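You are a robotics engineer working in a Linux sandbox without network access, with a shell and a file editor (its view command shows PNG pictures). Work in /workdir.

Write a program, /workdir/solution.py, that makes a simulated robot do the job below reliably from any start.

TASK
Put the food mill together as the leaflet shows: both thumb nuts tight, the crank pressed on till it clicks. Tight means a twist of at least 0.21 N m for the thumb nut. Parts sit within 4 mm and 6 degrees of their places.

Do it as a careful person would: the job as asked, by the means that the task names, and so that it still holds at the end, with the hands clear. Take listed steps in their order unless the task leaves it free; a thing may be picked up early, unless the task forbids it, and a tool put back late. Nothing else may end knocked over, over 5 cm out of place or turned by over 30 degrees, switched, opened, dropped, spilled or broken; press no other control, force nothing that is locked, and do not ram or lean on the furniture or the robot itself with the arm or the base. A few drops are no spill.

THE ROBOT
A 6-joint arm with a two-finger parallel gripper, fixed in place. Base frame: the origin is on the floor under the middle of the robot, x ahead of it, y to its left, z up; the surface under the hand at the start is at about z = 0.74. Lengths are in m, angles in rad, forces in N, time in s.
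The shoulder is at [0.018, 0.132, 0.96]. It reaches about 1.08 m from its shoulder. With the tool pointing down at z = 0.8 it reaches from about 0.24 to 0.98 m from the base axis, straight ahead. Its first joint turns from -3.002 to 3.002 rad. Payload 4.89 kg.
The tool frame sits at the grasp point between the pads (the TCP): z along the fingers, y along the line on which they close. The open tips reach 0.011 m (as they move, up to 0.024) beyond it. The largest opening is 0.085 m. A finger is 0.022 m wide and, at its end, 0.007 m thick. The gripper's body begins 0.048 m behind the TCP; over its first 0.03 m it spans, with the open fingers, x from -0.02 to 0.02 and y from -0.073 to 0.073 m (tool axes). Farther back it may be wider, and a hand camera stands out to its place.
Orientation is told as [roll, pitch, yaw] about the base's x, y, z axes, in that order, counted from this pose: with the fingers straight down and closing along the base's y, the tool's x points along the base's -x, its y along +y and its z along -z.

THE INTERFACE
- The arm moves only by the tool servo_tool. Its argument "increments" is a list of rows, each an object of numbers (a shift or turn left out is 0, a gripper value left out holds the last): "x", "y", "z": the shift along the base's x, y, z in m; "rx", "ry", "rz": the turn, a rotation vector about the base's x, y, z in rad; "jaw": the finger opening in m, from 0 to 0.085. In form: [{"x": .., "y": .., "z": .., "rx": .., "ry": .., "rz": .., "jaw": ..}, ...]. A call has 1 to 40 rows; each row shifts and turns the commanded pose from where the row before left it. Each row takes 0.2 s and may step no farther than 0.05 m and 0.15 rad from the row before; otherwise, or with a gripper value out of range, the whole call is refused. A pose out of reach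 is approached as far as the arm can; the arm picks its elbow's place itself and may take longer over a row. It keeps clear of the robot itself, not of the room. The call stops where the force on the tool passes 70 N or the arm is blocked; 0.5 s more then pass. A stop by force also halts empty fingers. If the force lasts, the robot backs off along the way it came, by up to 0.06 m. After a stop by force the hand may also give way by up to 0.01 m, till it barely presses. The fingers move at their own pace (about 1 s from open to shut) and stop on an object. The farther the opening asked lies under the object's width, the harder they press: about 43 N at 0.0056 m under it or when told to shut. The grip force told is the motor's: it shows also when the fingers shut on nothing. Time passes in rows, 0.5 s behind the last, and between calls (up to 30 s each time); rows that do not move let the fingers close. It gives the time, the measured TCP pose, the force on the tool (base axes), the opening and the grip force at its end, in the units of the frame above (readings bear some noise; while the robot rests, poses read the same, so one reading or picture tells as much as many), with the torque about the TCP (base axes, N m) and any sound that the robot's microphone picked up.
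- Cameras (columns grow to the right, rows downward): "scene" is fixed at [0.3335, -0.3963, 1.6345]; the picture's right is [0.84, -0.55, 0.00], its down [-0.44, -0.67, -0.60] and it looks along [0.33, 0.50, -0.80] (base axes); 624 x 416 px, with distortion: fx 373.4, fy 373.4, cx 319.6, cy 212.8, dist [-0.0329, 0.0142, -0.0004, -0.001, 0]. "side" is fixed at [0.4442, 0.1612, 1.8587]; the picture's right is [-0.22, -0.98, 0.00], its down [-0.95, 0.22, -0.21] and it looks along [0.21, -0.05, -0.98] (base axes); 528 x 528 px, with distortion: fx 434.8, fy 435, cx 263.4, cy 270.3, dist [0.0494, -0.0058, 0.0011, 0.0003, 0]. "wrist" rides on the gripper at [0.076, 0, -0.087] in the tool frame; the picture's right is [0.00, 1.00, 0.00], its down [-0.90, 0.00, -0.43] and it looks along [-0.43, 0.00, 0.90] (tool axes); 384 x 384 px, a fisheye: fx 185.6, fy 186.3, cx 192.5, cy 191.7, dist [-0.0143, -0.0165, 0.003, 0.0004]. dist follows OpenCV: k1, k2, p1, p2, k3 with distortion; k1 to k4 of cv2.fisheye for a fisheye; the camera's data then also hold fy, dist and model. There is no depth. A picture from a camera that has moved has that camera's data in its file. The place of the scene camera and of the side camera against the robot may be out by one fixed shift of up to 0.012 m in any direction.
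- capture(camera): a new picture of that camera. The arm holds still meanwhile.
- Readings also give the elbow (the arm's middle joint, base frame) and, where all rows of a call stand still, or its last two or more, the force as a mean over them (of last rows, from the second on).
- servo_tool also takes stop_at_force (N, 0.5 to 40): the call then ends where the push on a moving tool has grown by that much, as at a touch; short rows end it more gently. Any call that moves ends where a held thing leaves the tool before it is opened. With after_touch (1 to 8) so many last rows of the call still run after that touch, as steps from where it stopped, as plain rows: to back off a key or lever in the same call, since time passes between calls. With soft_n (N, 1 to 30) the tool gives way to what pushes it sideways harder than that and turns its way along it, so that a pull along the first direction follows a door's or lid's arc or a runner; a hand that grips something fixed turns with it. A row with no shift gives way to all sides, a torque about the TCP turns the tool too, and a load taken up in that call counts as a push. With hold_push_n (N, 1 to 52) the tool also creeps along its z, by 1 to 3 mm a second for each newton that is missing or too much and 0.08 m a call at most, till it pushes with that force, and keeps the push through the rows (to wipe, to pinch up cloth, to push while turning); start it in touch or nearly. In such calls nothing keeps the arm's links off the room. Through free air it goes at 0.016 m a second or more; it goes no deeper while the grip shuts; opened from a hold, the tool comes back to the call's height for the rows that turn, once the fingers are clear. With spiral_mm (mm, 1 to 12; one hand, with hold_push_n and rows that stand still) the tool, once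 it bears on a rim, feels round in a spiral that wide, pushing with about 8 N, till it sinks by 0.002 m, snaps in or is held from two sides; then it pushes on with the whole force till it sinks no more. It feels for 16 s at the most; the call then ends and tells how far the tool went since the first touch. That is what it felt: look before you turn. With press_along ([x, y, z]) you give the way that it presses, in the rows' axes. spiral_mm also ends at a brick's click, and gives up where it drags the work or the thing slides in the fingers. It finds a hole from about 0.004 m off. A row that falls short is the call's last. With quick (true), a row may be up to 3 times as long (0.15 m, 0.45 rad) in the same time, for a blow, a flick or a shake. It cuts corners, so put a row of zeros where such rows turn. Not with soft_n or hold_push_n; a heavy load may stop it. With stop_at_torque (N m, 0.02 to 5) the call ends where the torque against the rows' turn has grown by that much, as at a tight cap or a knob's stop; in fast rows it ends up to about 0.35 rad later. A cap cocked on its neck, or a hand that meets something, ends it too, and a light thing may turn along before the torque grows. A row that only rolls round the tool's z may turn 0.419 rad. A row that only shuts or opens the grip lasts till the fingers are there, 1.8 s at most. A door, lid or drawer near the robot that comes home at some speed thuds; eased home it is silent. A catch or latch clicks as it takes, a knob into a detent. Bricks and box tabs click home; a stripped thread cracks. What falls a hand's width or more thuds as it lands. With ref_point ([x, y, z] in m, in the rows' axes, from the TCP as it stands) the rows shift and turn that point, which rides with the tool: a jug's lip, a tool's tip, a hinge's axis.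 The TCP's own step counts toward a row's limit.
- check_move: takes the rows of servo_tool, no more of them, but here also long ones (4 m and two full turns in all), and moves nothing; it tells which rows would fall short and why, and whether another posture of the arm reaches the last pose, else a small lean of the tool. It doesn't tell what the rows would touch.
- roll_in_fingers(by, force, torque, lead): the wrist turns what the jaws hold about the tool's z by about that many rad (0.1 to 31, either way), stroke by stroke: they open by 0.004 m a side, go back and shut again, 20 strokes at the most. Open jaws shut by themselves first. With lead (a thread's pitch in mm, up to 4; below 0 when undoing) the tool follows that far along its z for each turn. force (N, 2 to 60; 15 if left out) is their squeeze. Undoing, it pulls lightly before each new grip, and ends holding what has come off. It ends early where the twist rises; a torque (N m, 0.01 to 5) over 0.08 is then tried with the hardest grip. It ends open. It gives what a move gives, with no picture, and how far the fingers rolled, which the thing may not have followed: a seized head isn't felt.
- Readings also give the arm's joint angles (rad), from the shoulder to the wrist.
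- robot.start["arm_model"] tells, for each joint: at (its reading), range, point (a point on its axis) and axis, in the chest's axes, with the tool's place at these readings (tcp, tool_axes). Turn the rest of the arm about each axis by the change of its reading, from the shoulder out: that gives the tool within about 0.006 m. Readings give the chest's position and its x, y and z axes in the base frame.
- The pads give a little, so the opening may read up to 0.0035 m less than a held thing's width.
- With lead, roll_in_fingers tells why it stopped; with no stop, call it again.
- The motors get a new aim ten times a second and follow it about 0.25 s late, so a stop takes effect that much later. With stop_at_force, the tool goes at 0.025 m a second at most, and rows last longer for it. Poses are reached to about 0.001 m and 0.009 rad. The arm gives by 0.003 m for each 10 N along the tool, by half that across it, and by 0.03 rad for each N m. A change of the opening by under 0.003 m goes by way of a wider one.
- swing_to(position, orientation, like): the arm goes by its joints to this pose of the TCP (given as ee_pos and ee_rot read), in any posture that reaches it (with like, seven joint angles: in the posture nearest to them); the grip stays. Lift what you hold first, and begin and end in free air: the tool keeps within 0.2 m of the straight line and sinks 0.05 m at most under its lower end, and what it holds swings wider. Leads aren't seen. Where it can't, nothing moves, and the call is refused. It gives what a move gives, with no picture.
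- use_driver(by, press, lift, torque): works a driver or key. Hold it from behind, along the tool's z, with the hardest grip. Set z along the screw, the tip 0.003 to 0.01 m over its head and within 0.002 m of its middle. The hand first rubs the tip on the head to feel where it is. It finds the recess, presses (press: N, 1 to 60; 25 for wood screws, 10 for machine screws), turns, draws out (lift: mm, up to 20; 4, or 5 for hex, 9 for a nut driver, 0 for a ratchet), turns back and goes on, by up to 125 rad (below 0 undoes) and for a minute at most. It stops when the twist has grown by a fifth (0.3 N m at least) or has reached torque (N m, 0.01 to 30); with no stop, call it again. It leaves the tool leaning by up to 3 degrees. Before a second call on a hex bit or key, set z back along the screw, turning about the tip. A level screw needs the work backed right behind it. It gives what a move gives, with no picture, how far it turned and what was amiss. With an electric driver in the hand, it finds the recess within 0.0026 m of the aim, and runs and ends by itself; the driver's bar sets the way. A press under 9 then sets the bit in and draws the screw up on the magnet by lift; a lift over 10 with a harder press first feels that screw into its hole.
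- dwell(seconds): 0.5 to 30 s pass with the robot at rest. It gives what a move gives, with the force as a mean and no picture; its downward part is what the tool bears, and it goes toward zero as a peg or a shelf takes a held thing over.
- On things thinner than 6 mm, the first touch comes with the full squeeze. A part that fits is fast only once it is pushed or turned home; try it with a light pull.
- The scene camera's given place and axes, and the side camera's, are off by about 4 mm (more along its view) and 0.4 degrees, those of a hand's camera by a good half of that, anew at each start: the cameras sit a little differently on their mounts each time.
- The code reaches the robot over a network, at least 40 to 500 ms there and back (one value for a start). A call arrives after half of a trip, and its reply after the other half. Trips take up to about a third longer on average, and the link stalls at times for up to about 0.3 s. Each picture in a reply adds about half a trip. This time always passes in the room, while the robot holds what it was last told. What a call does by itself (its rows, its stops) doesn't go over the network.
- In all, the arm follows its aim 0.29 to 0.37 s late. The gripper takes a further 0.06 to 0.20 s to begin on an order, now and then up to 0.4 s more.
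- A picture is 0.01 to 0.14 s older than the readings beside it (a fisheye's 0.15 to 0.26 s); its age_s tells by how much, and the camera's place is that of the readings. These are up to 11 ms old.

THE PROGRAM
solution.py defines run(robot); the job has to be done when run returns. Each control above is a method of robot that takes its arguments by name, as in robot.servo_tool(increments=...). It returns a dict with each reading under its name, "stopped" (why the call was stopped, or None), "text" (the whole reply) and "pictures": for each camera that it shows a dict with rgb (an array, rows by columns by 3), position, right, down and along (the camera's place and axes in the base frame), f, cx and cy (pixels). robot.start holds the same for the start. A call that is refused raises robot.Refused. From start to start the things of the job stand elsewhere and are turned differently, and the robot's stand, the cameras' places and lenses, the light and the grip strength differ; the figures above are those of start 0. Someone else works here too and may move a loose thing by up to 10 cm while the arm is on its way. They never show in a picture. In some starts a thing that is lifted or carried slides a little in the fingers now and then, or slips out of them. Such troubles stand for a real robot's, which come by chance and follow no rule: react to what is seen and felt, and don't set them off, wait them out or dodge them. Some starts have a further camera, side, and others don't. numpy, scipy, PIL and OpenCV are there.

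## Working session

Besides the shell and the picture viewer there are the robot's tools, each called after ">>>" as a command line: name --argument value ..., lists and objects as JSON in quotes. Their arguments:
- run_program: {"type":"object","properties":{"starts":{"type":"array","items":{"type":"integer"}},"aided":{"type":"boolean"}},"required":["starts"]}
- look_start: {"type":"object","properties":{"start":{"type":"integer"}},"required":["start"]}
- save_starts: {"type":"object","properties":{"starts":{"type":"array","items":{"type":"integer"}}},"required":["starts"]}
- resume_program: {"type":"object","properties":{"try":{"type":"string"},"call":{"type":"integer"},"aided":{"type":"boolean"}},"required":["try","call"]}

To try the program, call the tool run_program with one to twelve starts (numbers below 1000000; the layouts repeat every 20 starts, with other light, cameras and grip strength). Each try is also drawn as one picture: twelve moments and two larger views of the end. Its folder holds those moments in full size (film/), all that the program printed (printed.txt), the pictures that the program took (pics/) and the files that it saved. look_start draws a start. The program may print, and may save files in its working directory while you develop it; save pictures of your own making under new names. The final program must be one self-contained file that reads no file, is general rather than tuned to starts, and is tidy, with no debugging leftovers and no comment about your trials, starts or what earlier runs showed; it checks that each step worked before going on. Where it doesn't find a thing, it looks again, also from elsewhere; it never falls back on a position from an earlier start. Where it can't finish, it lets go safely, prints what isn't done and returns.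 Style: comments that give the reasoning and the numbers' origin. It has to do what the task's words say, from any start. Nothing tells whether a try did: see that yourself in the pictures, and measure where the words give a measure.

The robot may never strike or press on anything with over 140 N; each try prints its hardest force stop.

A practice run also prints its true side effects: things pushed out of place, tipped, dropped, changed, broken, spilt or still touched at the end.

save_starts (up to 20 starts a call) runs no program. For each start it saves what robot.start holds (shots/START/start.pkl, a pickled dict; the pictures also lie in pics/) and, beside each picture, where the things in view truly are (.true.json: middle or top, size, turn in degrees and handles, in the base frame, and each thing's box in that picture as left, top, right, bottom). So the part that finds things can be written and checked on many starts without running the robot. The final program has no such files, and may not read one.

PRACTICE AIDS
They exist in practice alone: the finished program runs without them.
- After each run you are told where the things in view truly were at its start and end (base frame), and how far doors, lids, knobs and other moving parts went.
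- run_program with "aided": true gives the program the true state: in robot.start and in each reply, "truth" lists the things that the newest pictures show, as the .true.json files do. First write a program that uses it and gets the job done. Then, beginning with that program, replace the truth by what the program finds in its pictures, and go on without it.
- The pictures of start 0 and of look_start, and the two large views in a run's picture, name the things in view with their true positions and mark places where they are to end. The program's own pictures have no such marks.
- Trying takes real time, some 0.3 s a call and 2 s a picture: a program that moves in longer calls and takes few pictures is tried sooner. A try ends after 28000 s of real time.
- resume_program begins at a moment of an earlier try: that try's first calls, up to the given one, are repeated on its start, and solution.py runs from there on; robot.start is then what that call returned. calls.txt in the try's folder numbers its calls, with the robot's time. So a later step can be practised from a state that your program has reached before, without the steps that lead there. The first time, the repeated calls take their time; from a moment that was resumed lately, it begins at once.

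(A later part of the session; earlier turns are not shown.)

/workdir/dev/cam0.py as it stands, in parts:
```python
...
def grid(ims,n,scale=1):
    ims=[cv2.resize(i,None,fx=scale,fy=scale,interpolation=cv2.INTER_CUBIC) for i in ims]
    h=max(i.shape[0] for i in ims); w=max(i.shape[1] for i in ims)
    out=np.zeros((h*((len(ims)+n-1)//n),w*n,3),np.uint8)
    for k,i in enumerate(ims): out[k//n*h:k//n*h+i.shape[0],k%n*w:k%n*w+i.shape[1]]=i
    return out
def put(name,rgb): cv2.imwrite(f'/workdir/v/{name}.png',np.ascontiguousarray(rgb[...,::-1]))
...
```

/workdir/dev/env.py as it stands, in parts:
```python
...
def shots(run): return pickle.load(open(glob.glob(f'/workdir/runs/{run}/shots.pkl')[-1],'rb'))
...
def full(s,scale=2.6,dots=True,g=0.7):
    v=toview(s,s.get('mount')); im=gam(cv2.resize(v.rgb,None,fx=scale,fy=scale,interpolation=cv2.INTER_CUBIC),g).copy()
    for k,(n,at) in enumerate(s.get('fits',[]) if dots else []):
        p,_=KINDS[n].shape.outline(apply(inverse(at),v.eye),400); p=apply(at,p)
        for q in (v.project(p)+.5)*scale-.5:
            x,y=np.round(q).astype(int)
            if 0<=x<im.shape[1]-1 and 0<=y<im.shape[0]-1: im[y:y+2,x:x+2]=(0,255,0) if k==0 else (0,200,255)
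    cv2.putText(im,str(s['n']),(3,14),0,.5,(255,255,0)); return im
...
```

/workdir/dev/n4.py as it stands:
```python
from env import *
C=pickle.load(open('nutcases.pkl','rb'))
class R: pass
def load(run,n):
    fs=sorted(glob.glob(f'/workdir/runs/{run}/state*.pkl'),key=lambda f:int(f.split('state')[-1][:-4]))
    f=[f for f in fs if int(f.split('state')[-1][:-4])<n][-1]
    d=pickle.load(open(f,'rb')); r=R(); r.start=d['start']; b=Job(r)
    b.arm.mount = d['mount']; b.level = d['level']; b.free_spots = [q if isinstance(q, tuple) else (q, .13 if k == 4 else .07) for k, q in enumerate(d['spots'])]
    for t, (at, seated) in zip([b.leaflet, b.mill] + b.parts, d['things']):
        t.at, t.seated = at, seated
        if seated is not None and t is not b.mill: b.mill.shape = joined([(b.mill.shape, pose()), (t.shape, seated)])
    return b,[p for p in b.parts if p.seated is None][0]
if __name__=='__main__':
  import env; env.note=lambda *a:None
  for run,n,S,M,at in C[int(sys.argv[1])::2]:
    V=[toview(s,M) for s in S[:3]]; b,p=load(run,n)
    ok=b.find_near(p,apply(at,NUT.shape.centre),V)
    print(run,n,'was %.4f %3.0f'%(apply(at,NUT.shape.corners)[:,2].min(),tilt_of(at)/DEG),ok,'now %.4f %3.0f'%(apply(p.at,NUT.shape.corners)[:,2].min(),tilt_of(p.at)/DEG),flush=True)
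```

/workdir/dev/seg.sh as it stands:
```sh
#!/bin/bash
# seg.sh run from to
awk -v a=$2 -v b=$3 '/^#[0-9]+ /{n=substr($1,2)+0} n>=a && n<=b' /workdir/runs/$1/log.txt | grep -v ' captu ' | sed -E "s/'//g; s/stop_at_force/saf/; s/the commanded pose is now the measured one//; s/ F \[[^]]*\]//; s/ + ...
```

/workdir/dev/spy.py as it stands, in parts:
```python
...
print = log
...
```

```bash
cd /workdir && cat src/10_shape.py src/30_view.py
```

```text
# ------------------------------------------------------------------ models

STEEL, BLACK, RED, CREAM, WOOD, ANY = range(6)
SKETCH_EDGES, SKETCH_SPOTS = 48, 16


def lathe(profile, paint, sides=32, x=0.0, y=0.0):
    """A turned piece; (radius, height) runs anticlockwise round its section."""
    angles = (np.arange(sides) + 0.5) * 2 * np.pi / sides
    rings = [np.c_[x + r * np.cos(angles), y + r * np.sin(angles), np.full(sides, z)]
             for r, z in profile]
    return np.array(rings), paint


def cylinder(radius, low, high, paint, **where):
    return lathe([(0, low), (radius, low), (radius, high), (0, high)], paint, **where)


def hole(radius, low, high, paint, x):
    """The two edges of a drilled hole; the plate round it stays solid."""
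    lip = radius + 0.01
    return lathe([(lip, high), (radius, high), (radius, low), (lip, low)], paint, 16, x)


def block(xs, ys, zs, paint):
    corners = np.array([(xs[0], ys[0]), (xs[1], ys[0]), (xs[1], ys[1]), (xs[0], ys[1])], float)
    middle = np.tile(corners.mean(0), (4, 1))
    layers = [(middle, zs[0]), (corners, zs[0]), (corners, zs[1]), (middle, zs[1])]
    return np.array([np.c_[ring, np.full(4, z)] for ring, z in layers]), paint


def spread(weights, count):
    """Picks count items evenly by weight; gives their indices and the fraction into each."""
    total = np.cumsum(weights)
    marks = (np.arange(count) + 0.5) / count * total[-1]
    index = np.searchsorted(total, marks)
    return index, 1 - (total[index] - marks) / weights[index]


class Shape:
    """A solid of pieces, each a stack of closed rings, that tells how it looks from a point."""

    def __init__(self, pieces):
        self.pieces = pieces
        quads, paints, edges, sides = [], [], [], []
        for rings, paint in pieces:
            ring = rings * MM
            ahead = np.roll(ring, -1, 1)
            quad = np.stack([ring[:-1], ahead[:-1], ahead[1:], ring[1:]], 2)
            face = len(paints) + np.arange(quad.shape[0] * quad.shape[1]).reshape(quad.shape[:2])
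            quads.append(quad.reshape(-1, 4, 3))
            paints += [paint] * face.size
            edges += [np.stack([ring[1:-1], ahead[1:-1]], 2), np.stack([ring[:-1], ring[1:]], 2)]
            sides += [np.stack([face[:-1], face[1:]], 2), np.stack([np.roll(face, 1, 1), face], 2)]
        quads = np.concatenate(quads)
        self.edges = np.concatenate([e.reshape(-1, 2, 3) for e in edges])
        self.sides = np.concatenate([s.reshape(-1, 2) for s in sides])
        self.middles = quads.mean(1)
        self.normals = unit(np.cross(quads[:, 2] - quads[:, 0], quads[:, 3] - quads[:, 1]))
        self.sharp = self.normals[self.sides].prod(1).sum(1) < np.cos(55 * DEG)

        triangles = np.concatenate([quads[:, [0, 1, 2]], quads[:, [0, 2, 3]]])
        area = norm(np.cross(triangles[:, 1] - triangles[:, 0], triangles[:, 2] - triangles[:, 0])) / 2
        self.triangles = triangles[area > 3e-8]
        # About one point to each 3 mm square: fine enough for clearances of a few mm.
        index, _ = spread(area, int(np.clip(area.sum() / (3 * MM) ** 2, 400, 9000)))
        shares = np.random.default_rng(0).dirichlet(np.ones(3), len(index))
        self.skin = np.einsum('nk,nkd->nd', shares, triangles[index])
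        self.skin_normals = self.normals[index % len(quads)]
        self.skin_paints = np.array(paints)[index % len(quads)]

        self.corners = np.unique(quads.reshape(-1, 3).round(5), axis=0)
        self.centre = (self.corners.min(0) + self.corners.max(0)) / 2
        self.radius = norm(self.corners - self.centre).max()
        self.tree, self.sketches = cKDTree(self.skin), {}

    def depths(self, points):
        """How deep points lie under the skin; below 0 if they are outside, or not within 8 mm of it."""
        distances, nearest = self.tree.query(points, 3, distance_upper_bound=8 * MM)
        nearest = nearest.clip(0, len(self.skin) - 1)
        depths = ((self.skin[nearest] - points[:, None]) * self.skin_normals[nearest]).sum(2).min(1)
        return np.where(distances[:, 2] < np.inf, depths, -1)

    def unhidden(self, points, eye):
        """Which points no face covers. A face must be 0.8 mm nearer, so that none hides its own edge."""
        a, b, c = np.moveaxis(self.triangles - eye, 1, 0)
        duals = np.stack([np.cross(b, c), np.cross(c, a), np.cross(a, b)])
        volume = (a * duals[0]).sum(1)
        front = volume < -1e-13
        duals = (duals[:, front] / volume[front, None]).astype(np.float32)
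        rays = (points - eye - 0.8 * MM * unit(points - eye)).astype(np.float32)
        u, v, w = duals @ rays.T
        return ~((np.minimum(np.minimum(u, v), w) > -1e-4) & (u + v + w > 1)).any(0)

    def outline(self, eye, count):
        """Points and directions on the silhouette and the sharp edges that show from eye."""
        facing = (((eye - self.middles) * self.normals).sum(1) > 0)[self.sides]
        edges = self.edges[(facing[:, 0] != facing[:, 1]) | (self.sharp & facing.any(1))]
        along = edges[:, 1] - edges[:, 0]
        rays = edges.mean(1) - eye
        index, share = spread(norm(np.cross(along, rays)) / norm(rays) ** 2, count)
        points = edges[index, 0] + share[:, None] * along[index]
        shown = self.unhidden(points, eye)
        return points[shown], unit(along[index[shown]])

    def surface(self, eye, count):
        """Points that show from eye, with their paints."""
        frontal = (unit(eye - self.skin) * self.skin_normals).sum(1)
        index, _ = spread(np.maximum(frontal - 0.2, 0), count)
        index = index[self.unhidden(self.skin[index], eye)]
        return self.skin[index], self.skin_paints[index]

    def sketch(self, direction):
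        """A coarse look from a direction of whole numbers: rows of point, edge direction, paint."""
        if direction not in self.sketches:
            eye = self.centre + max(0.27, 2 * self.radius) * unit(np.add(direction, (0.01, 0.02, 0.03)))
            points, along = self.outline(eye, 2 * SKETCH_EDGES)
            spots, paints = self.surface(eye, 2 * SKETCH_SPOTS)
            edges = np.c_[points, along, np.zeros(len(points))]
            spots = np.c_[spots, np.zeros_like(spots), paints]
            self.sketches[direction] = np.vstack([edges[spread(np.ones(len(edges)), SKETCH_EDGES)[0]],
                                                  spots[spread(np.ones(len(spots)), SKETCH_SPOTS)[0]]])
        return self.sketches[direction]


def joined(placed):
    """One shape out of (shape, pose) pairs."""
    return Shape([(apply(at, rings * MM) / MM, paint)
                  for shape, at in placed for rings, paint in shape.pieces])


def tip_reach(opening):
    """How far the finger tips lie beyond the TCP.

    They swing on links 57.5 mm long, which gives the stated 11 mm open and 24 mm shut.
    """
    return np.sqrt(0.0575 ** 2 - (opening / 2 - 0.0057) ** 2) - 0.033


def hand_boxes(opening):
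    """The hand as boxes (low and high corner, tool frame): the two pads come first."""
    half, tip = opening / 2, tip_reach(opening)
    finger = np.array([
        [(-0.011, half, tip - 0.038), (0.011, half + 0.0075, tip)],                  # pad
        [(-0.008, half + 0.007, tip - 0.04), (0.008, half + 0.0135, tip - 0.005)],   # its backing
        [(-0.019, half + 0.002, tip - 0.06), (0.019, half + 0.018, tip - 0.038)],    # knuckle
        [(-0.014, half + 0.012, tip - 0.075), (0.014, half + 0.034, tip - 0.043)],   # outer link
        [(-0.02, half / 2 + 0.002, -0.08), (0.02, half / 2 + 0.022, tip - 0.055)],   # inner link
        [(-0.014, 0.02, -0.095), (0.014, 0.062 + 0.26 * half, tip - 0.07)]])         # drive link
    body = np.array([
        [(-0.021, -0.04, -0.09), (0.021, 0.04, -0.063)],      # palm
        [(-0.041, -0.041, -0.3), (0.041, 0.041, -0.09)],      # flange and wrist
        [(-0.063, -0.017, -0.135), (-0.03, 0.017, -0.088)],   # box opposite the camera
        [(0.03, -0.017, -0.135), (0.1, 0.017, -0.079)]])      # camera and its bracket
    pairs = np.stack([finger, np.sort(finger * (1, -1, 1), axis=1)], 1).reshape(-1, 2, 3)
    return np.concatenate([pairs, body])


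class PadEdges:
    """The edges of the pads' dark facings, 1 mm thick, that the hand camera sees (tool frame)."""

    def __init__(self, opening):
        corners = np.array([(-11, 0, -25), (-11, 0, 0), (-11, 0, 0), (11, 0, 0), (11, 1, 0), (11, 1, -30)]) * MM
        corners += (0, opening / 2 + 0.2 * MM, tip_reach(opening) - 0.7 * MM)
        self.edges = np.vstack([corners, corners * (1, -1, 1)]).reshape(-1, 2, 3)

    def outline(self, _eye, count):
        along = self.edges[:, 1] - self.edges[:, 0]
        index, share = spread(norm(along), count)
        return self.edges[index, 0] + (0.1 + 0.8 * share[:, None]) * along[index], unit(along[index])


def box_corners(boxes):
    picks = np.array(list(itertools.product((0, 1), repeat=3)))
    return boxes[:, picks, np.arange(3)]


def room_round(hand, opening, points):
    """The least gap between the hand and the points; below 0 if one is inside it."""
    boxes, local = hand_boxes(opening), apply(inverse(hand), points)
    local = local[norm(local + Z * 0.13) < 0.2]
    return np.maximum(boxes[:, :1] - local, local - boxes[:, 1:]).max(-1).min(initial=1)


# ------------------------------------------------------------------ seeing

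def sample(image, pixels, method=cv2.INTER_LINEAR):
    """The image's values at an n x m x 2 array of pixel positions."""
    return cv2.remap(image, np.ascontiguousarray(pixels, np.float32), None, method)


class View:
    """One picture with its camera. mount is the camera's true pose in its stated frame."""

    def __init__(self, picture, mount=None, hand=None, opening=None):
        self.picture, self.rgb, self.hand, self.opening = picture, picture['rgb'], hand, opening
        axes = np.column_stack([picture[k] for k in ('right', 'down', 'along')])
        self.stated = pose(picture['position'], Rotation.from_matrix(axes).as_matrix())
        self.mount = np.eye(4) if mount is None else mount
        self.focal = np.array([picture['f'], picture.get('fy', picture['f'])])
        self.middle = np.array([picture['cx'], picture['cy']])
        self.dist = np.array(picture.get('dist', np.zeros(5)), float)
        self.fisheye = picture.get('model') == 'fisheye'

        self.usable = np.zeros(self.rgb.shape[:2], np.uint8)
        self.usable[3:-3, 3:-3] = 1
        if self.fisheye:
            rows, columns = np.indices(self.usable.shape)
            self.usable[np.hypot(columns - self.middle[0], rows - self.middle[1]) > self.middle.min() - 7] = 0
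        if hand is not None:
            for corners in box_corners(hand_boxes(opening)[:-3]):
                self.cover(apply(hand, corners))
        # Lenses blur light, not pixel values, so edges are placed in linear light (power 2.2).
        # Their strength is judged in tones (power 0.7), so that edges on black parts count too.
        self.exposure = np.median(self.rgb[self.usable > 0].max(1))
        relative = np.float32((self.rgb + 4.0) / self.exposure)
        self.light_slopes, self.slopes = ([cv2.Scharr(image, -1, *order, scale=1 / 32) for order in ((1, 0), (0, 1))]
                                          for image in (relative ** 2.2, 100 * relative ** 0.7))
        self.chart = None
        self.load, self.screens = [], []   # (shape, pose) of what the hand holds and of other things in the way

    @property
    def frame(self):
        return self.stated @ self.mount

    @property
    def eye(self):
        return self.frame[:3, 3]

    def project(self, points):
        x, y, z = np.moveaxis(apply(inverse(self.frame), points), -1, 0)
        k = self.dist
        if self.fisheye:
            r = np.hypot(x, y) + 1e-12
            t = np.arctan2(r, z)
            s = np.minimum(t * t, 2.0)
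            gain = t * (1 + s * (k[0] + s * (k[1] + s * (k[2] + s * k[3])))) / r
            flat = [x * gain, y * gain]
        else:
            x, y = x / np.maximum(z, 1e-3), y / np.maximum(z, 1e-3)
            s = np.minimum(x * x + y * y, 2.0)
            gain = 1 + s * (k[0] + s * (k[1] + s * k[4]))
            flat = [x * gain + 2 * k[2] * x * y + k[3] * (s + 2 * x * x),
                    y * gain + 2 * k[3] * x * y + k[2] * (s + 2 * y * y)]
        return np.stack(flat, -1) * self.focal + self.middle

    def project_with_slope(self, points):
        """Pixels (n x 2) and how they move per metre along the base's axes (n x 3 x 2)."""
        pixels = self.project(points[:, None] + 1e-4 * np.eye(4, 3))
        return pixels[:, 3], (pixels[:, :3] - pixels[:, 3:]) / 1e-4

    def shows(self, pixels):
        columns, rows = np.moveaxis(np.round(pixels).astype(int), -1, 0)
        height, width = self.usable.shape
        return self.usable[rows.clip(0, height - 1), columns.clip(0, width - 1)] > 0

    def unscreened(self, shape, points):
        """Which points of a shape are not behind another thing."""
        shown = np.ones(len(points), bool)
        for other, at in self.load + self.screens:
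            if other is not shape:
                shown &= other.unhidden(apply(inverse(at), points), apply(inverse(at), self.eye))
        return shown

    def cover(self, points):
        """Rules out the pixels behind a convex thing, with 2 pixels to spare."""
        hull = cv2.convexHull(np.round(self.project(points)).astype(np.int32))
        cv2.fillConvexPoly(self.usable, hull, 0)
        cv2.polylines(self.usable, [hull], True, 0, 3)
        self.chart = None

    def paints(self, rgb):
        """How well colours suit each paint, from 0 to 1 along a last axis.

        The limits are log ratios, wide enough for the cameras' colour casts: wood
        has a red-to-blue ratio of 0.5 to 0.8 and steel one under 0.3, red paint
        a red-to-green ratio over 0.5, and black is half as bright as the room.
        """
        def ramp(values, none, full):
            return np.clip((values - none) / (full - none), 0, 1)

        red, green, blue = np.moveaxis(np.log((rgb.astype(np.float32) + 4) / np.float32(self.exposure)), -1, 0)
        warmth, redness, light = red - blue, red - green, np.maximum(np.maximum(red, green), blue)
        grey = ramp(warmth, 0.55, 0.33) * ramp(redness, -0.2, -0.08)
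        return np.stack([grey,
                         ramp(light, -0.15, -0.5) * ramp(abs(redness), 0.4, 0.22),
                         ramp(redness, 0.38, 0.55),
                         grey * ramp(light, -0.45, -0.05),
                         ramp(warmth, 0.35, 0.55) * ramp(redness, 0.6, 0.45),
                         ramp(redness, 0.6, 0.45) * ramp(redness, -0.25, -0.1)], -1)

    def charts(self):
        """Pictures, one under the other, of the nearness to an edge in 8 directions and of the paints."""
        if self.chart is None:
            strongest = np.hypot(*self.slopes).argmax(2)[..., None]
            dx, dy = (np.take_along_axis(s, strongest, 2)[..., 0] for s in self.slopes)
            edge = cv2.Canny(np.int16(dx * 50), np.int16(dy * 50), 45 * EDGE_GRAIN, 80 * EDGE_GRAIN, L2gradient=True)
            edge, direction = (edge > 0) & (self.usable > 0), np.arctan2(dx, -dy)
            layers = []
            for k in range(8):
                alike = edge & (abs(np.sin(direction - k * np.pi / 8)) < np.sin(22 * DEG))
                layers.append(np.exp(-0.5 * (cv2.distanceTransform(np.uint8(~alike), cv2.DIST_L2, 3).clip(0, 20) / 2) ** 2))
            layers = np.concatenate([layers, np.moveaxis(self.paints(self.rgb), -1, 0)])
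            layers[:, self.usable == 0] = UNSEEN
            self.chart = np.uint8(255 * np.vstack(layers))
        return self.chart

    def match_edges(self, shape, at, count, reach):
        """Pairs the model's outline with the picture's edges within about reach pixels.

        Gives for each outline point its place, the pixels it moves across the edge
        per metre, the way to the edge in pixels, and the edge's clearness (0 to 1).
        """
        points, along = shape.outline(apply(inverse(at), self.eye), count)
        points, along = apply(at, points), along @ at[:3, :3].T
        pixels, slope = self.project_with_slope(points)
        shown = self.shows(pixels) & self.unscreened(shape, points)
        points, along, pixels, slope = points[shown], along[shown], pixels[shown], slope[shown]
        if not len(points):
            return points, points, np.zeros(0), np.zeros(0)
        tangent = unit(np.einsum('nk,nkd->nd', along, slope))
        normal = tangent[:, ::-1] * (1, -1)
        steps = np.arange(-np.ceil(2.2 * reach) - 1, np.ceil(2.2 * reach) + 1.1, 0.5)
        line = pixels[:, None] + steps[:, None] * normal[:, None]
        light, tone = (np.stack([sample(s, line, cv2.INTER_CUBIC) for s in slopes], -1)
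                       for slopes in (self.light_slopes, self.slopes))
        rise, across, lengthwise = (norm(np.einsum('nscd,nd->nsc', slopes, way))
                                    for slopes, way in ((light, normal), (tone, normal), (tone, tangent)))
        before, here, after = rise[:, :-2], rise[:, 1:-1], rise[:, 2:]
        peak = (here > before) & (here >= after) & self.shows(line[:, 1:-1])
        offset = steps[1:-1] + 0.25 * (after - before) / np.maximum(2 * here - before - after, 1e-9) * peak
        strength = np.maximum(across - 1.5 * lengthwise, 0)[:, 1:-1]
        clear = peak * strength ** 2 / (strength ** 2 + EDGE_GRAIN ** 2)
        best = (clear * strength ** 0.25 * np.exp(-0.5 * (offset / reach) ** 2)).argmax(1)
        each = np.arange(len(best))
        return points, np.einsum('nkd,nd->nk', slope, normal), offset[each, best], clear[each, best]


# Tone steps per pixel below this are mostly the camera's grain or the wood's figure.
EDGE_GRAIN = 1.5
# A hidden point counts about as much as a chance match.
UNSEEN = 0.4
# How far a fit may leave its guess before that costs as much as a pixel: shifts, then turns.
FREE = np.r_[[0.01] * 3, [0.3] * 3]
LEVEL = np.r_[0.01, 0.01, 0.01, 1e-5, 1e-5, 0.3]
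SLIDING = np.r_[0.01, 0.01, 1e-5, 1e-5, 1e-5, 0.3]
# Between the pads a part can slide along the tool's x and z, and pivot about its y.
PINCHED = np.r_[1.5 * MM, 0.3 * MM, 1 * MM, 0.02, 0.1, 0.03]


def nudged(at, about, step):
    return pose(about + step[:3]) @ spin(step[3:6]) @ pose(-about) @ at


def robust_step(matches, reach, prior, gone):
    """A least-squares step from (rows, misses, weights) triples; far misses count ever less."""
    rows, misses, weights = (np.concatenate(column) for column in zip(*matches))
    step = np.zeros(len(prior))
    for scale in reach * np.array([1, 0.7, 0.5, 0.5]):
        weighted = rows.T * (weights / (1 + ((misses - rows @ step) / scale) ** 2))
        step = np.linalg.solve(weighted @ rows + prior, weighted @ misses - prior @ gone)
    return step


def fit(shape, at, views, reaches=(4, 3, 2, 1.5, 1, 1), slack=FREE, count=260, pivot=None):
    """Moves a model till its outline lies on the edges of all views.

    slack weighs the shift and turn from the guess, in the frame pivot (else at the
    model's centre, in its axes).
    """
    guess = at
    pivot = guess @ pose(shape.centre) if pivot is None else pivot
    axes = np.kron(np.eye(2), pivot[:3, :3].T) / slack[:, None]
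    for reach in reaches:
        about = apply(at @ inverse(guess), pivot[:3, 3])
        matches = [(np.c_[slope, np.cross(points - about, slope)], miss, clear)
                   for points, slope, miss, clear in (view.match_edges(shape, at, count, reach) for view in views)]
        gone = np.r_[about - pivot[:3, 3], turn_vector(at[:3, :3] @ guess[:3, :3].T)]
        at = nudged(at, about, robust_step(matches, reach, axes.T @ axes, gone))
    return at


def fit_mount(shape, at, views):
    """Corrects the common mount of hand views in place, and gives the pose of a level model in them.

    The model, seen from far apart, tells how the camera is turned. The open pads,
    which stand out in the mean of all pictures, tell where it sits.
    """
    first, mount = views[0], views[0].mount
    mean = np.mean([view.rgb ** 2.2 for view in views], 0) ** (1 / 2.2)
    fingers = View(dict(first.picture, rgb=mean), mount)
    # The model stays level; the mount is said to be off by some 2.5 mm and 0.25 degrees.
    prior = np.diag(np.r_[LEVEL, np.repeat([2.5 * MM, 0.25 * DEG], 3)] ** -2.0)
    for reach in (4, 3, 2, 2, 1.5, 1, 1, 1):
        matches = []
        for view in views + [fingers]:
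            seen = (PadEdges(first.opening), first.hand) if view is fingers else (shape, at)
            points, slope, miss, clear = view.match_edges(*seen, 500, reach)
            rows = np.c_[slope, np.cross(points - at[:3, 3], slope)] * (view is not fingers)
            axes = view.frame[:3, :3]
            matches.append((np.c_[rows, -slope @ axes, -np.cross(points - view.eye, slope) @ axes], miss, clear))
        step = robust_step(matches, reach, prior, np.r_[np.zeros(6), mount[:3, 3], turn_vector(mount[:3, :3])])
        at = nudged(at, at[:3, 3], step)
        mount[:] = mount @ pose(step[6:9], turn(step[9:]))
    return at


def edge_agreement(shape, at, views, count=260, least=0.2):
    """The share of the outline that lies on an edge of the pictures, to about a pixel.

    Where less than the share least of it shows, the rest counts as a chance match.
    """
    hits = [clear * np.exp(-0.5 * miss ** 2)
            for _, _, miss, clear in (view.match_edges(shape, at, count, 1) for view in views)]
    hits = np.concatenate(hits + [[UNSEEN]])
    missing = max(0, least * count * len(views) - len(hits))
    return (hits.sum() + UNSEEN * missing) / (len(hits) + missing)


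def paint_agreement(shape, at, views):
    """How well the pictures' colours suit the model's paints, from 0 to 1."""
    marks = [[UNSEEN]]
    for view in views:
        points, paints = shape.surface(apply(inverse(at), view.eye), 60)
        points = apply(at, points)
        pixels = view.project(points)
        if len(pixels):
            suits = view.paints(sample(view.rgb, pixels[None])[0])[np.arange(len(paints)), paints]
            marks.append(suits[view.shows(pixels) & view.unscreened(shape, points)])
    return np.concatenate(marks).mean()


def agreement(shape, at, views):
    return edge_agreement(shape, at, views, least=0.45) * paint_agreement(shape, at, views)


def nearest_views(views, point, count):
    """The views that show a point largest."""
    showing = [view for view in views if view.shows(view.project(point))]
    return sorted(showing, key=lambda view: norm(view.eye - point) / view.focal[0])[:count]


def scan(shape, rotations, centres, shifts, views):
    """Rough scores of a model for each rotation (with its centre) at each small shift."""
    edges = paints = 0
    shifts = np.c_[np.ones(len(shifts)), shifts].T.astype(np.float32)
    for view in views:
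        # Directions of view are rounded to some 11 degrees, so that few sketches are needed.
        directions = np.round(5 * np.einsum('aij,ai->aj', rotations, unit(view.eye - centres))).astype(int)
        sketch = np.array([shape.sketch(tuple(d)) for d in directions.tolist()])
        points = (sketch[..., :3] - shape.centre) @ rotations.transpose(0, 2, 1) + centres[:, None]
        along = (sketch[..., 3:6] @ rotations.transpose(0, 2, 1)).reshape(-1, 3)
        pixels, slope = view.project_with_slope(points.reshape(-1, 3))
        du, dv = np.einsum('nk,nkd->dn', along, slope)
        layer = (np.round(np.arctan2(dv, du) / (np.pi / 8)) % 8).reshape(len(sketch), -1)
        layer[:, SKETCH_EDGES:] = 8 + sketch[:, SKETCH_EDGES:, 6]
        u, v = (np.c_[pixels[:, k], slope[..., k]].astype(np.float32) @ shifts for k in (0, 1))
        height = view.rgb.shape[0]
        v = v.clip(0, height - 1) + np.float32(height * layer.reshape(-1, 1))
        marks = cv2.remap(view.charts(), u, v, cv2.INTER_NEAREST, borderMode=cv2.BORDER_REPLICATE)
        marks = marks.reshape(len(sketch), -1, shifts.shape[1])
        edges = edges + marks[:, :SKETCH_EDGES].sum(1, dtype=np.uint16) / SKETCH_EDGES
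        paints = paints + marks[:, SKETCH_EDGES:].sum(1, dtype=np.uint16) / SKETCH_SPOTS
    return edges * paints / (255 * len(views)) ** 2


TILE = 0.06


def lattice(half, step, heights=(0.0,)):
    """Points a step apart on a level square about the origin."""
    line = np.arange(-half + step / 2, half, step)
    return np.array(list(itertools.product(line, line, heights)))


def search(shape, rotations, tiles, views, tries=40, slack=FREE):
    """Finds a model that rests, in one of the rotations, on one of the tiles.

    All places are scored roughly, and the most promising are fitted.
    Gives (agreement, pose) pairs, the best first.
    """
    shifts = lattice(TILE / 2, 5 * MM)
    heights = -((shape.corners - shape.centre) @ rotations[:, 2].T).min(0)
    # Each tile gives a lead for each attitude, or for each 24 of its headings.
    attitudes = np.split(np.arange(len(rotations)), 1 + np.flatnonzero(norm(np.diff(rotations[:, 2], axis=0)) > 1e-6))
    batches = [same[first:first + 24] for same in attitudes for first in range(0, len(same), 24)]
    leads = []
    for tile in tiles:
        near = nearest_views(views, tile + Z * heights[0], 3)
        for batch in batches if near else []:
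            centres = tile + heights[batch, None] * Z
            scores = scan(shape, rotations[batch], centres, shifts, near)
            k, shift = np.unravel_index(scores.argmax(), scores.shape)
            # A place that few views show matches by chance more easily.
            leads.append((scores[k, shift] * (0.7 + 0.1 * len(near)),
                          pose(centres[k] + shifts[shift], rotations[batch][k]) @ pose(-shape.centre)))
    leads.sort(key=lambda lead: -lead[0])
    # Each better lead close by takes 3 percent off, so that one cluttered spot can't use up all tries.
    centres = np.array([apply(at, shape.centre) for _, at in leads[:15 * tries]])
    promise = [leads[k][0] * 0.97 ** (norm(centres[:k] - centre) < TILE).sum() for k, centre in enumerate(centres)]
    found = []
    for k in np.argsort(promise)[::-1][:tries]:
        near = nearest_views(views, centres[k], 4)
        if near:
            at = fit(shape, leads[k][1], near, (3, 3, 2, 2, 1.5, 1, 1), slack, 160)
            found.append((agreement(shape, at, near) * min(1, 0.6 + 0.2 * len(near)), at))
    return sorted(found, key=lambda lead: -lead[0])
```

```bash
cd /workdir && ls runs | grep -E 'start(10|30|50|70|90|110|130)$'; for d in $(ls -d runs/*start{10,30,50,70,90,110,130} 2>/dev/null); do echo == $d; awk '/^PART crank/{p=1} p' $d/log.txt 2>/dev/null | grep -E 'grasp|Setback|PLACED|FORCED|is on' | grep -v None | cut -c1-110 | head -24; done
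```

```text
008_start30
022_start50
029_start70
030_start90
031_start110
033_start130
036_start130
== runs/008_start30
== runs/022_start50
  grasp 16.15621528404415 168 46
Setback: the fingers met something at the crank.
  grasp 18.37722424086728 155 34
Setback: the fingers met something at the crank.
  grasp 19.754100180343226 187 32
Setback: the fingers met something at the crank.
  grasp 20.25062938382205 153 47
Setback: the crank is not in the fingers as it should be.
  grasp 21.383078025065974 142 34
Setback: the crank is not in the fingers as it should be.
  grasp 23.066577030074605 172 39
Setback: the crank is not in the fingers as it should be.
  grasp 23.792047526076214 131 16
Setback: the crank is not in the fingers as it should be.
  grasp 25.916349764491073 263 47
Setback: the arm stopped on its way.
  grasp 20.416987955547498 156 24
PLACED crank [ -3.2  -0.5 164.3] 2.1 edge 0.78 
PLACED crank [ -3.2  -0.6 164.5] 1.7 edge 0.78 
The crank is on.
== runs/029_start70
  grasp 18.27926502590204 179 38
Setback: the fingers met something at the crank.
  grasp 20.355465163330138 179 36
Setback: the fingers met something at the crank.
  grasp 22.595748730650836 179 37
Setback: the fingers met something at the crank.
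  grasp 24.624959118667103 194 37
Setback: the fingers met something at the crank.
  grasp 23.081347793398102 181 19
Setback: the crank is not in the fingers as it should be.
  grasp 20.158969239659164 181 32
PLACED crank [  0.2   0.1 164.1] 0.6 edge 0.75 
PLACED crank [  0.3   0.  164.2] 0.6 edge 0.75 
The crank is on.
== runs/030_start90
== runs/031_start110
  grasp 18.137290164516443 179 37
  grasp 3.1698814968349245 308 12
  grasp 21.751743037551726 196 28
Setback: the fingers met something at the crank.
  grasp 25.11400976481096 196 28
  grasp 3.0036115215168047 308 13
  grasp 22.32005801541433 196 28
Setback: the fingers met something at the crank.
  grasp 25.157601045806587 196 27
  grasp 3.019781727035777 308 13
  grasp 22.460928424367157 196 29
Setback: the fingers met something at the crank.
  grasp 24.7778206944955 196 28
  grasp 3.01308784695541 308 14
  grasp 21.495758117775285 196 27
Setback: the fingers met something at the crank.
  grasp 24.414341054491963 196 26
  grasp 3.0436609321748493 308 15
  grasp 22.949164344174434 196 30
Setback: the fingers met something at the crank.
  grasp 26.678970065275468 196 29
  grasp 2.9786800188033697 308 12
  grasp 22.51739773589842 196 28
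Setback: the fingers met something at the crank.
== runs/033_start130
== runs/036_start130
  grasp 10.495163839451205 194 37
Setback: the crank is not in the fingers as it should be.
  grasp 13.090500947953482 164 49
  grasp 2.898070660528802 308 6
  grasp 9.712474981885416 41 42
Setback: the crank is not in the fingers as it should be.
  grasp 12.649652136068998 56 54
Setback: the fingers met something at the crank.
  grasp 15.16186270940755 196 26
  grasp 2.694672152076529 308 10
  grasp 10.00910481543593 56 49
Setback: the fingers met something at the crank.
  grasp 13.284022244347792 43 38
  grasp 2.6735500878834912 308 9
Setback: the crank is not in the fingers as it should be.
  grasp 12.639523308481046 165 26
PLACED crank [ -0.9   0.2 164.3] 6.9 edge 0.77 
Setback: the crank does not sit right.
  grasp 2.823531005826437 0 7
PLACED crank [  0.1  -0.4 164.2] 1.8 edge 0.71 
PLACED crank [  0.2  -0.6 164.2] 1.1 edge 0.71 
The crank is on.
```

```bash
cd /workdir && for d in runs/022_start50 runs/029_start70 runs/036_start130; do echo == $d; awk '/^PART crank/{p=1} p' $d/log.txt | grep -A3 -E "'jaw': 0.0[,}]|^  grasp" | grep -vE 'None|captu|^--' | grep -E "jaw': 0.0[,}]|grasp|stop_at_force': 12|hold" | sed -E "s/'//g; s/stop_at_force/saf/; s/the commanded pose is now the measured one//; s/ F \[[^]]*\]//; s/ T \[[^]]*\]//; s/ +/ /g" | cut -c1-170 | head -40; done; cat dev/env.py; cat dev/g3.py
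```

```text
== runs/022_start50
 grasp 16.15621528404415 168 46
 grasp 18.37722424086728 155 34
 grasp 19.754100180343226 187 32
 grasp 20.25062938382205 153 47
#361 servo {n: 2, d: [0.0, 0.0, 0.0], jaw: 0.0} 1034.1 [0.7636, -0.3997, 0.778] [-0.62, 2.09, 2.84] w 0.0294 22.7 stopped in row 1: the held thing left the tool; 
 grasp 21.383078025065974 142 34
#377 servo {n: 2, d: [0.0, 0.0, 0.0], jaw: 0.0} 1060.7 [0.7662, -0.4147, 0.7831] [-1.31, -0.34, 3.2] w 0.0 16.2 stopped in row 2: the held thing left the tool; 
 grasp 23.066577030074605 172 39
#393 servo {n: 2, d: [0.0, 0.0, 0.0], jaw: 0.0} 1088.7 [0.7765, -0.385, 0.7818] [-0.44, 0.12, 0.61] w 0.0 13.4 
 grasp 23.792047526076214 131 16
#409 servo {n: 2, d: [0.0, 0.0, 0.0], jaw: 0.0} 1121.4 [0.7976, -0.3998, 0.7831] [-0.21, -0.4, 1.24] w 0.0193 22.6 
 grasp 25.916349764491073 263 47
#423 servo {n: 2, d: [0.0, 0.0, 0.0], jaw: 0.0} 1155.8 [0.7881, -0.4006, 0.7712] [-0.15, 0.31, 0.04] w 0.0238 22.5 
#424 servo {saf: 12, n: 6, d: [0.0, 0.0, 35.0]} 1158.3 [0.7873, -0.3998, 0.8058] [0.03, 0.11, -0.52] w 0.0238 22.4 
 hold [-1.3 -0. -0.5] [ 0.3 1. -0.4] edge 0.46 -> 0.73 
 grasp 20.416987955547498 156 24
#475 servo {n: 2, d: [0.0, 0.0, 0.0], jaw: 0.0} 1304.5 [0.7411, 0.116, 0.7691] [-0.22, 0.03, -0.37] w 0.0241 22.6 
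#476 servo {saf: 12, n: 6, d: [0.0, 0.0, 35.0]} 1307.0 [0.7403, 0.1167, 0.8044] [-0.05, 0.06, -0.75] w 0.0241 22.8 
 hold [ 0.4 -0.1 -1.6] [-0.9 -4.3 -1. ] edge 0.71 -> 0.82 
#497 servo {n: 6, d: [-102.4, -62.4, -45.5], jaw: 0.0} 1339.3 [0.6628, -0.0215, 0.981] [-0.2, -0.48, -0.56] w 0.0 15.9 
== runs/029_start70
 grasp 18.27926502590204 179 38
 grasp 20.355465163330138 179 36
 grasp 22.595748730650836 179 37
 grasp 24.624959118667103 194 37
 grasp 23.081347793398102 181 19
#441 servo {n: 2, d: [0.0, 0.0, 0.0], jaw: 0.0} 1357.1 [0.7723, -0.4023, 0.7868] [-0.62, 1.26, 6.72] w 0.0225 44.1 
#442 servo {saf: 12, n: 6, d: [0.0, 0.0, 35.0]} 1358.8 [0.7721, -0.4039, 0.794] w 0.0 35.4 stopped in row 2: the force on the tool changed by as much as was asked; the co
 grasp 20.158969239659164 181 32
#457 servo {n: 2, d: [0.0, 0.0, 0.0], jaw: 0.0} 1390.2 [0.776, -0.3962, 0.7793] [0.82, 0.41, 0.69] w 0.0236 44.1 
#458 servo {saf: 12, n: 6, d: [0.0, 0.0, 35.0]} 1393.2 [0.7746, -0.3963, 0.813] [0.36, -0.06, -0.5] w 0.0236 43.8 
 hold [ 1.1 -0.1 0.1] [-1. 2.4 0.6] edge 0.52 -> 0.73 
#479 servo {n: 6, d: [-98.5, 87.1, -44.2], jaw: 0.0} 1435.5 [0.6581, -0.0198, 0.9779] [-0.09, 0.24, -0.38] w 0.0 33.0 
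== runs/036_start130
 grasp 10.495163839451205 194 37
#610 servo {n: 2, d: [0.0, 0.0, 0.0], jaw: 0.0} 1370.5 [0.7626, -0.3907, 0.7801] [0.54, 2.32, 1.23] w 0.0278 37.0 
#611 servo {saf: 12, n: 6, d: [0.0, 0.0, 35.0]} 1372.9 [0.7621, -0.3913, 0.814] [-0.17, 0.01, -0.03] w 0.0001 27.3 
 grasp 13.090500947953482 164 49
 grasp 2.898070660528802 308 6
#625 servo {n: 2, d: [0.0, 0.0, 0.0], jaw: 0.0} 1398.1 [0.8111, -0.3725, 0.7867] [0.02, -0.16, 0.01] w 0.006 35.5 
#626 servo {saf: 12, n: 6, d: [0.0, 0.0, 35.0]} 1400.6 [0.8114, -0.3729, 0.8219] [-0.07, -0.03, -0.61] w 0.006 35.2 
 hold [-0. -0.1 0. ] [-0.1 -0.4 -0.2] edge 0.77 -> 0.80 
 grasp 9.712474981885416 41 42
#643 servo {n: 2, d: [0.0, 0.0, 0.0], jaw: 0.0} 1443.8 [0.7419, 0.3775, 0.7807] [-0.06, -0.01, 0.19] w 0.0234 36.6 
#644 servo {saf: 12, n: 6, d: [0.0, 0.0, 35.0]} 1446.1 [0.7417, 0.3766, 0.8121] w 0.0 30.3 stopped in row 5: the held thing left the tool; 
 grasp 12.649652136068998 56 54
 grasp 15.16186270940755 196 26
 grasp 2.694672152076529 308 10
#673 servo {n: 2, d: [0.0, 0.0, 0.0], jaw: 0.0} 1511.0 [0.6913, 0.3974, 0.7824] [0.0, -0.02, 0.12] w 0.006 35.8 
#674 servo {saf: 12, n: 6, d: [0.0, 0.0, 35.0]} 1513.4 [0.6911, 0.3973, 0.8166] [-0.38, -0.02, -0.67] w 0.006 35.6 
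 hold [-0.1 0.1 -0.3] [-0. -0.8 0.2] edge 0.59 -> 0.65 
 grasp 10.00910481543593 56 49
 grasp 13.284022244347792 43 38
 grasp 2.6735500878834912 308 9
#705 servo {n: 2, d: [0.0, 0.0, 0.0], jaw: 0.0} 1582.8 [0.6925, 0.3971, 0.7823] [0.06, 0.07, -0.03] w 0.0058 35.7 
#706 servo {saf: 12, n: 6, d: [0.0, 0.0, 35.0]} 1585.2 [0.6928, 0.3965, 0.8176] [0.22, 0.15, -0.31] w 0.0001 26.6 
 grasp 12.639523308481046 165 26
#726 servo {n: 2, d: [0.0, 0.0, 0.0], jaw: 0.0} 1613.8 [0.7175, 0.4328, 0.7797] [-0.45, 0.42, 2.23] w 0.0235 37.2 
#727 servo {saf: 12, n: 6, d: [0.0, 0.0, 35.0]} 1616.3 [0.7175, 0.4327, 0.8135] [-0.05, -0.13, -0.76] w 0.0231 36.9 
 hold [-0.2 0.3 0.1] [ 0.8 3.2 -2.1] edge 0.54 -> 0.65 
 grasp 2.823531005826437 0 7
#776 servo {n: 2, d: [0.0, 0.0, 0.0], jaw: 0.0} 1694.8 [0.6548, -0.0212, 0.9315] [0.2, -0.14, 0.24] w 0.0221 36.8 
#777 servo {saf: 12, n: 6, d: [0.0, 0.0, 35.0]} 1697.3 [0.6546, -0.0213, 0.9668] [0.02, 0.24, -0.51] w 0.0221 36.9 
 hold [0.2 0. 0.2] [0.4 0.3 0.1] edge 0.68 -> 0.73 
#798 servo {n: 6, d: [-49.1, -82.0, -45.9], jaw: 0.0} 1723.0 [0.6573, -0.0205, 0.9814] [-0.18, -0.48, -0.25] w 0.0002 25.4 
import sys,pickle,glob,time,os
for f in sorted(glob.glob('/workdir/src/*.py')): exec(compile(open(f).read(),f,'exec'))
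note=print; mark=lambda *a:""
from cam0 import Cam,zoom,gam,grid,put,truth
np.set_printoptions(precision=2,suppress=True,linewidth=200)
def shots(run): return pickle.load(open(glob.glob(f'/workdir/runs/{run}/shots.pkl')[-1],'rb'))
def toview(s,M=None): return View(s,M,pose(s['p'],s['R']),s['jaw']) if s['cam']=='wrist' else View(s)
def survey(k): return shots(f'00[78]_start{k+20}')
def draw(v,shape,at,n=370,half=None,centre=None,count=300,dots=True):
    c=Cam(dict(rgb=v.rgb,position=v.eye,right=v.frame[:3,0],down=v.frame[:3,1],along=v.frame[:3,2],f=v.focal[0],fy=v.focal[1],cx=v.middle[0],cy=v.middle[1],dist=v.dist,model='fisheye' if v.fisheye else 'radial'))
    z=zoom(c,apply(at,shape.centre if centre is None else centre),half or shape.radius*1.05,n); im=gam(z.rgb).copy()
    p,_=shape.outline(apply(inverse(at),v.eye),count); p=apply(at,p)
    if dots:
      for q,ok in zip(z.proj(p),v.shows(v.project(p))):
        x,y=np.round(q).astype(int)
        if 0<=x<n-1 and 0<=y<n-1: im[y,x]=im[y+1,x]=(0,255,0) if ok else (255,0,255)
    return im
NAMES={'mill stand':'stand','pulp bowl':'bowl','mill hopper':'hopper','sieve disc':'disc','mill rotor':'rotor','bridge bar':'bar','thumb nut':'nut','mill crank':'crank'}
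KINDS={k.name:k for k in (STAND,LEAFLET,BOWL,HOPPER,DISC,ROTOR,BAR,NUT,CRANK)}
def full(s,scale=2.6,dots=True,g=0.7):
    v=toview(s,s.get('mount')); im=gam(cv2.resize(v.rgb,None,fx=scale,fy=scale,interpolation=cv2.INTER_CUBIC),g).copy()
    for k,(n,at) in enumerate(s.get('fits',[]) if dots else []):
        p,_=KINDS[n].shape.outline(apply(inverse(at),v.eye),400); p=apply(at,p)
        for q in (v.project(p)+.5)*scale-.5:
            x,y=np.round(q).astype(int)
            if 0<=x<im.shape[1]-1 and 0<=y<im.shape[0]-1: im[y:y+2,x:x+2]=(0,255,0) if k==0 else (0,200,255)
    cv2.putText(im,str(s['n']),(3,14),0,.5,(255,255,0)); return im
def shot(run,n): return [s for s in shots(run) if s['n']==n][0]
from n4 import *
import env
CASES=(('033_start130',110,(0.684,0.282,0.807)),('033_start122',320,(0.816,-0.228,0.768)),('033_start122',178,(0.816,-0.228,0.768)),('033_start127',170,(0.717,0.061,0.762)),('033_start127',204,(0.717,0.061,0.762)))
def get(run,n):
    b,p=load(run,n); return b,p,[toview(s,b.arm.mount) for s in [s for s in shots(run) if s['n']<=n][-3:]]
if __name__=='__main__':
  ims=[]
  for run,n,c in CASES[:2]+CASES[3:]:
    b,p,V=get(run,n); c=np.array(c)
    L=search(p.shape,p.kind.anyhow,np.array([(*c[:2],0.745)]),V,16)
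    s,at=L[0]; print(run,[(round(s,2),round(tilt_of(a)/DEG)) for s,a in L[:4]],apply(at,p.shape.centre)-c,'edge',edge_agreement(p.shape,at,V),'paint',paint_agreement(p.shape,at,V),b.taken(p,at))
    ims+=[gam(draw(v,p.shape,at,220,0.075 if p.kind is ROTOR else .11,centre=apply(inverse(at),c)),.9) for v in V]
  put('a',grid(ims,6))
```

```bash
cd /workdir && dev/seg.sh 036_start130 699 712 210; echo; dev/seg.sh 036_start130 604 613 210; echo;  dev/seg.sh 036_start130 637 646 210
```

```text
#699 servo {n: 6, d: [25.3, 102.7, -0.1], jaw: 0.085} 1565.3 [0.7243, 0.4889, 0.8554] [-0.33, 0.17, 0.12] T [0.02, 0.05, -0.03] w 0.0851 0.1 
 near crank [(0.5, [0.6586, 0.3945, 0.7609], 83), (0.5, [0.6584, 0.3948, 0.7612], 85)]
 near crank [(0.5, [0.6586, 0.3945, 0.7609], 83), (0.5, [0.6586, 0.3945, 0.7609], 83)]
 grasp 13.284022244347792 43 38
 grasp 8.284022244347792 None None
 grasp 2.6735500878834912 308 9
 grasp -12.326449912116509 None None
#701 servo {n: 5, d: [-30.2, -83.9, -19.0], jaw: 0.018} 1577.5 [0.6939, 0.4041, 0.8364] [-0.01, -0.43, 0.36] T [0.04, 0.0, 0.01] w 0.0182 0.0 
 hover [0.6586 0.3945 0.7609] 82.4 0.6 
#703 servo {saf: 4, n: 4, d: [-1.2, -8.3, -54.4]} 1580.9 [0.6925, 0.3971, 0.7821] [-0.12, 0.05, 0.2] T [0.02, -0.01, -0.01] w 0.0182 0.2 
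 hover [0.6587 0.3945 0.7611] 81.6 0.6 
#705 servo {n: 2, d: [0.0, 0.0, 0.0], jaw: 0.0} 1582.8 [0.6925, 0.3971, 0.7823] [0.06, 0.07, -0.03] T [-0.01, 0.03, -0.02] w 0.0058 35.7 
#706 servo {saf: 12, n: 6, d: [0.0, 0.0, 35.0]} 1585.2 [0.6928, 0.3965, 0.8176] [0.22, 0.15, -0.31] T [-0.03, -0.02, -0.02] w 0.0001 26.6 
Setback: the crank is not in the fingers as it should be.
#707 servo {n: 4, d: [0.0, 0.0, 0.0]} 1586.0 [0.6928, 0.3964, 0.8174] [0.26, -0.06, 0.47] T [0.0, -0.02, 0.0] w 0.0001 26.7 stopped in row 1: the held thing left the tool; 
#708 servo {n: 2, d: [0.0, 0.0, 0.0], jaw: 0.018} 1587.4 [0.6928, 0.3964, 0.8175] [0.03, 0.33, -0.07] T [-0.01, -0.03, -0.01] w 0.0184 0.0 
#709 servo {saf: 12, n: 4, d: [1.6, 9.2, 54.2]} 1590.7 [0.6935, 0.4052, 0.8716] [0.0, -0.18, 0.34] T [0.01, 0.0, 0.0] w 0.0184 0.1 
#710 servo {n: 5, d: [29.7, 83.4, -24.8], jaw: 0.085} 1592.5 [0.7241, 0.4884, 0.8471] [0.37, 0.6, -0.01] T [-0.02, -0.03, -0.02] w 0.085 0.1 
#712 servo {n: 6, d: [-25.4, -102.4, -0.1], jaw: 0.085} 1594.5 [0.6991, 0.3862, 0.847] [0.05, -0.46, -0.01] T [0.02, -0.01, 0.01] w 0.085 0.1 

#604 servo {n: 18, d: [35.8, 28.8, -39.4], jaw: 0.038} 1358.8 [0.734, -0.3787, 0.8194] [-0.09, 0.14, -0.23] T [-0.01, 0.03, -0.02] w 0.0386 0.0 
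 hover [ 0.8327 -0.3541 0.763 ] 80.4 0.6 
#606 servo {saf: 4, n: 4, d: [30.1, -13.9, -42.6]} 1362.1 [0.7633, -0.3918, 0.7782] [-0.74, 2.63, 1.9] T [0.03, 0.0, 0.02] w 0.0386 0.2 stopped in row 4: the force on the tool changed by as much as was asked; t
#607 servo {n: 2, d: [0.0, 0.0, 0.0]} 1363.2 [0.7633, -0.3918, 0.7782] [-0.07, 0.7, 0.0] T [0.02, 0.0, 0.01] w 0.0386 0.4 
#608 servo {n: 3, d: [-0.6, 0.3, 1.0]} 1364.4 [0.7633, -0.3917, 0.7791] [-0.07, 0.35, -0.31] T [-0.01, -0.02, 0.0] w 0.0386 0.2 
 hover [ 0.8327 -0.3541 0.763 ] 80.3 0.56 
#610 servo {n: 2, d: [0.0, 0.0, 0.0], jaw: 0.0} 1370.5 [0.7626, -0.3907, 0.7801] [0.54, 2.32, 1.23] T [0.06, -0.03, -0.04] w 0.0278 37.0 
#611 servo {saf: 12, n: 6, d: [0.0, 0.0, 35.0]} 1372.9 [0.7621, -0.3913, 0.814] [-0.17, 0.01, -0.03] T [0.02, 0.02, -0.03] w 0.0001 27.3 
Setback: the crank is not in the fingers as it should be.
#612 servo {n: 4, d: [0.0, 0.0, 0.0]} 1374.4 [0.762, -0.3913, 0.814] [-0.03, -0.2, -0.43] T [0.02, 0.03, -0.01] w 0.0001 27.0 
#613 servo {n: 2, d: [0.0, 0.0, 0.0], jaw: 0.038} 1376.1 [0.762, -0.3914, 0.814] [-0.03, -0.09, 0.17] T [-0.03, 0.03, 0.01] w 0.038 0.0 

#637 servo {n: 6, d: [102.5, -25.1, 0.0], jaw: 0.085} 1424.2 [0.8018, 0.3586, 0.8573] [0.52, 0.12, 0.19] T [0.01, 0.01, 0.0] w 0.0848 0.1 
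 near crank [(0.51, [0.6597, 0.3942, 0.7603], 71), (0.49, [0.659, 0.3955, 0.7605], 82)]
 near crank [(0.51, [0.6597, 0.3942, 0.7603], 71), (0.49, [0.659, 0.3955, 0.7605], 82)]
 grasp 9.712474981885416 41 42
 grasp -0.2875250181145841 None None
 grasp -10.287525018114584 None None
 grasp -40.287525018114586 None None
#639 servo {n: 17, d: [-38.0, -10.2, -33.4], jaw: 0.038} 1438.6 [0.7639, 0.3489, 0.8243] [0.18, -0.25, -0.67] T [0.0, 0.01, -0.01] w 0.0383 0.0 
 hover [0.6598 0.3947 0.7606] 73.7 0.53 
#641 servo {saf: 4, n: 4, d: [-22.4, 27.6, -43.8]} 1442.2 [0.7418, 0.3775, 0.7805] [0.12, -0.07, 0.14] T [0.03, 0.03, -0.01] w 0.0383 0.1 
 hover [0.6596 0.3952 0.7605] 78.0 0.63 
#643 servo {n: 2, d: [0.0, 0.0, 0.0], jaw: 0.0} 1443.8 [0.7419, 0.3775, 0.7807] [-0.06, -0.01, 0.19] T [0.05, -0.04, 0.01] w 0.0234 36.6 
#644 servo {saf: 12, n: 6, d: [0.0, 0.0, 35.0]} 1446.1 [0.7417, 0.3766, 0.8121] T [0.01, 0.0, -0.02] w 0.0 30.3 stopped in row 5: the held thing left the tool; 
#645 servo {n: 2, d: [0.0, 0.0, 0.0]} 1447.2 [0.7417, 0.3766, 0.812] [-0.19, 0.03, 0.13] T [0.0, -0.01, 0.0] w 0.0 29.6 
Setback: the crank is not in the fingers as it should be.
#646 servo {n: 4, d: [0.0, 0.0, 0.0]} 1448.6 [0.7417, 0.3766, 0.812] [0.1, -0.13, -0.1] T [0.01, 0.04, -0.01] w 0.0 29.9 
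```

```bash
cd /workdir/dev && export OMP_NUM_THREADS=1 OPENBLAS_NUM_THREADS=1 && python3 -c "
from env import *
S=shots('036_start130')
print([s['n'] for s in S][:12])
ims=[full(s,2.0,dots=False)[150:650,130:630] for s in S if s['n'] in (599,601,603,605,609)]
put('a',grid(ims,3))
"
```

```text
[100, 102, 104, 106, 108, 110, 112, 114, 122, 124, 126, 128]
```

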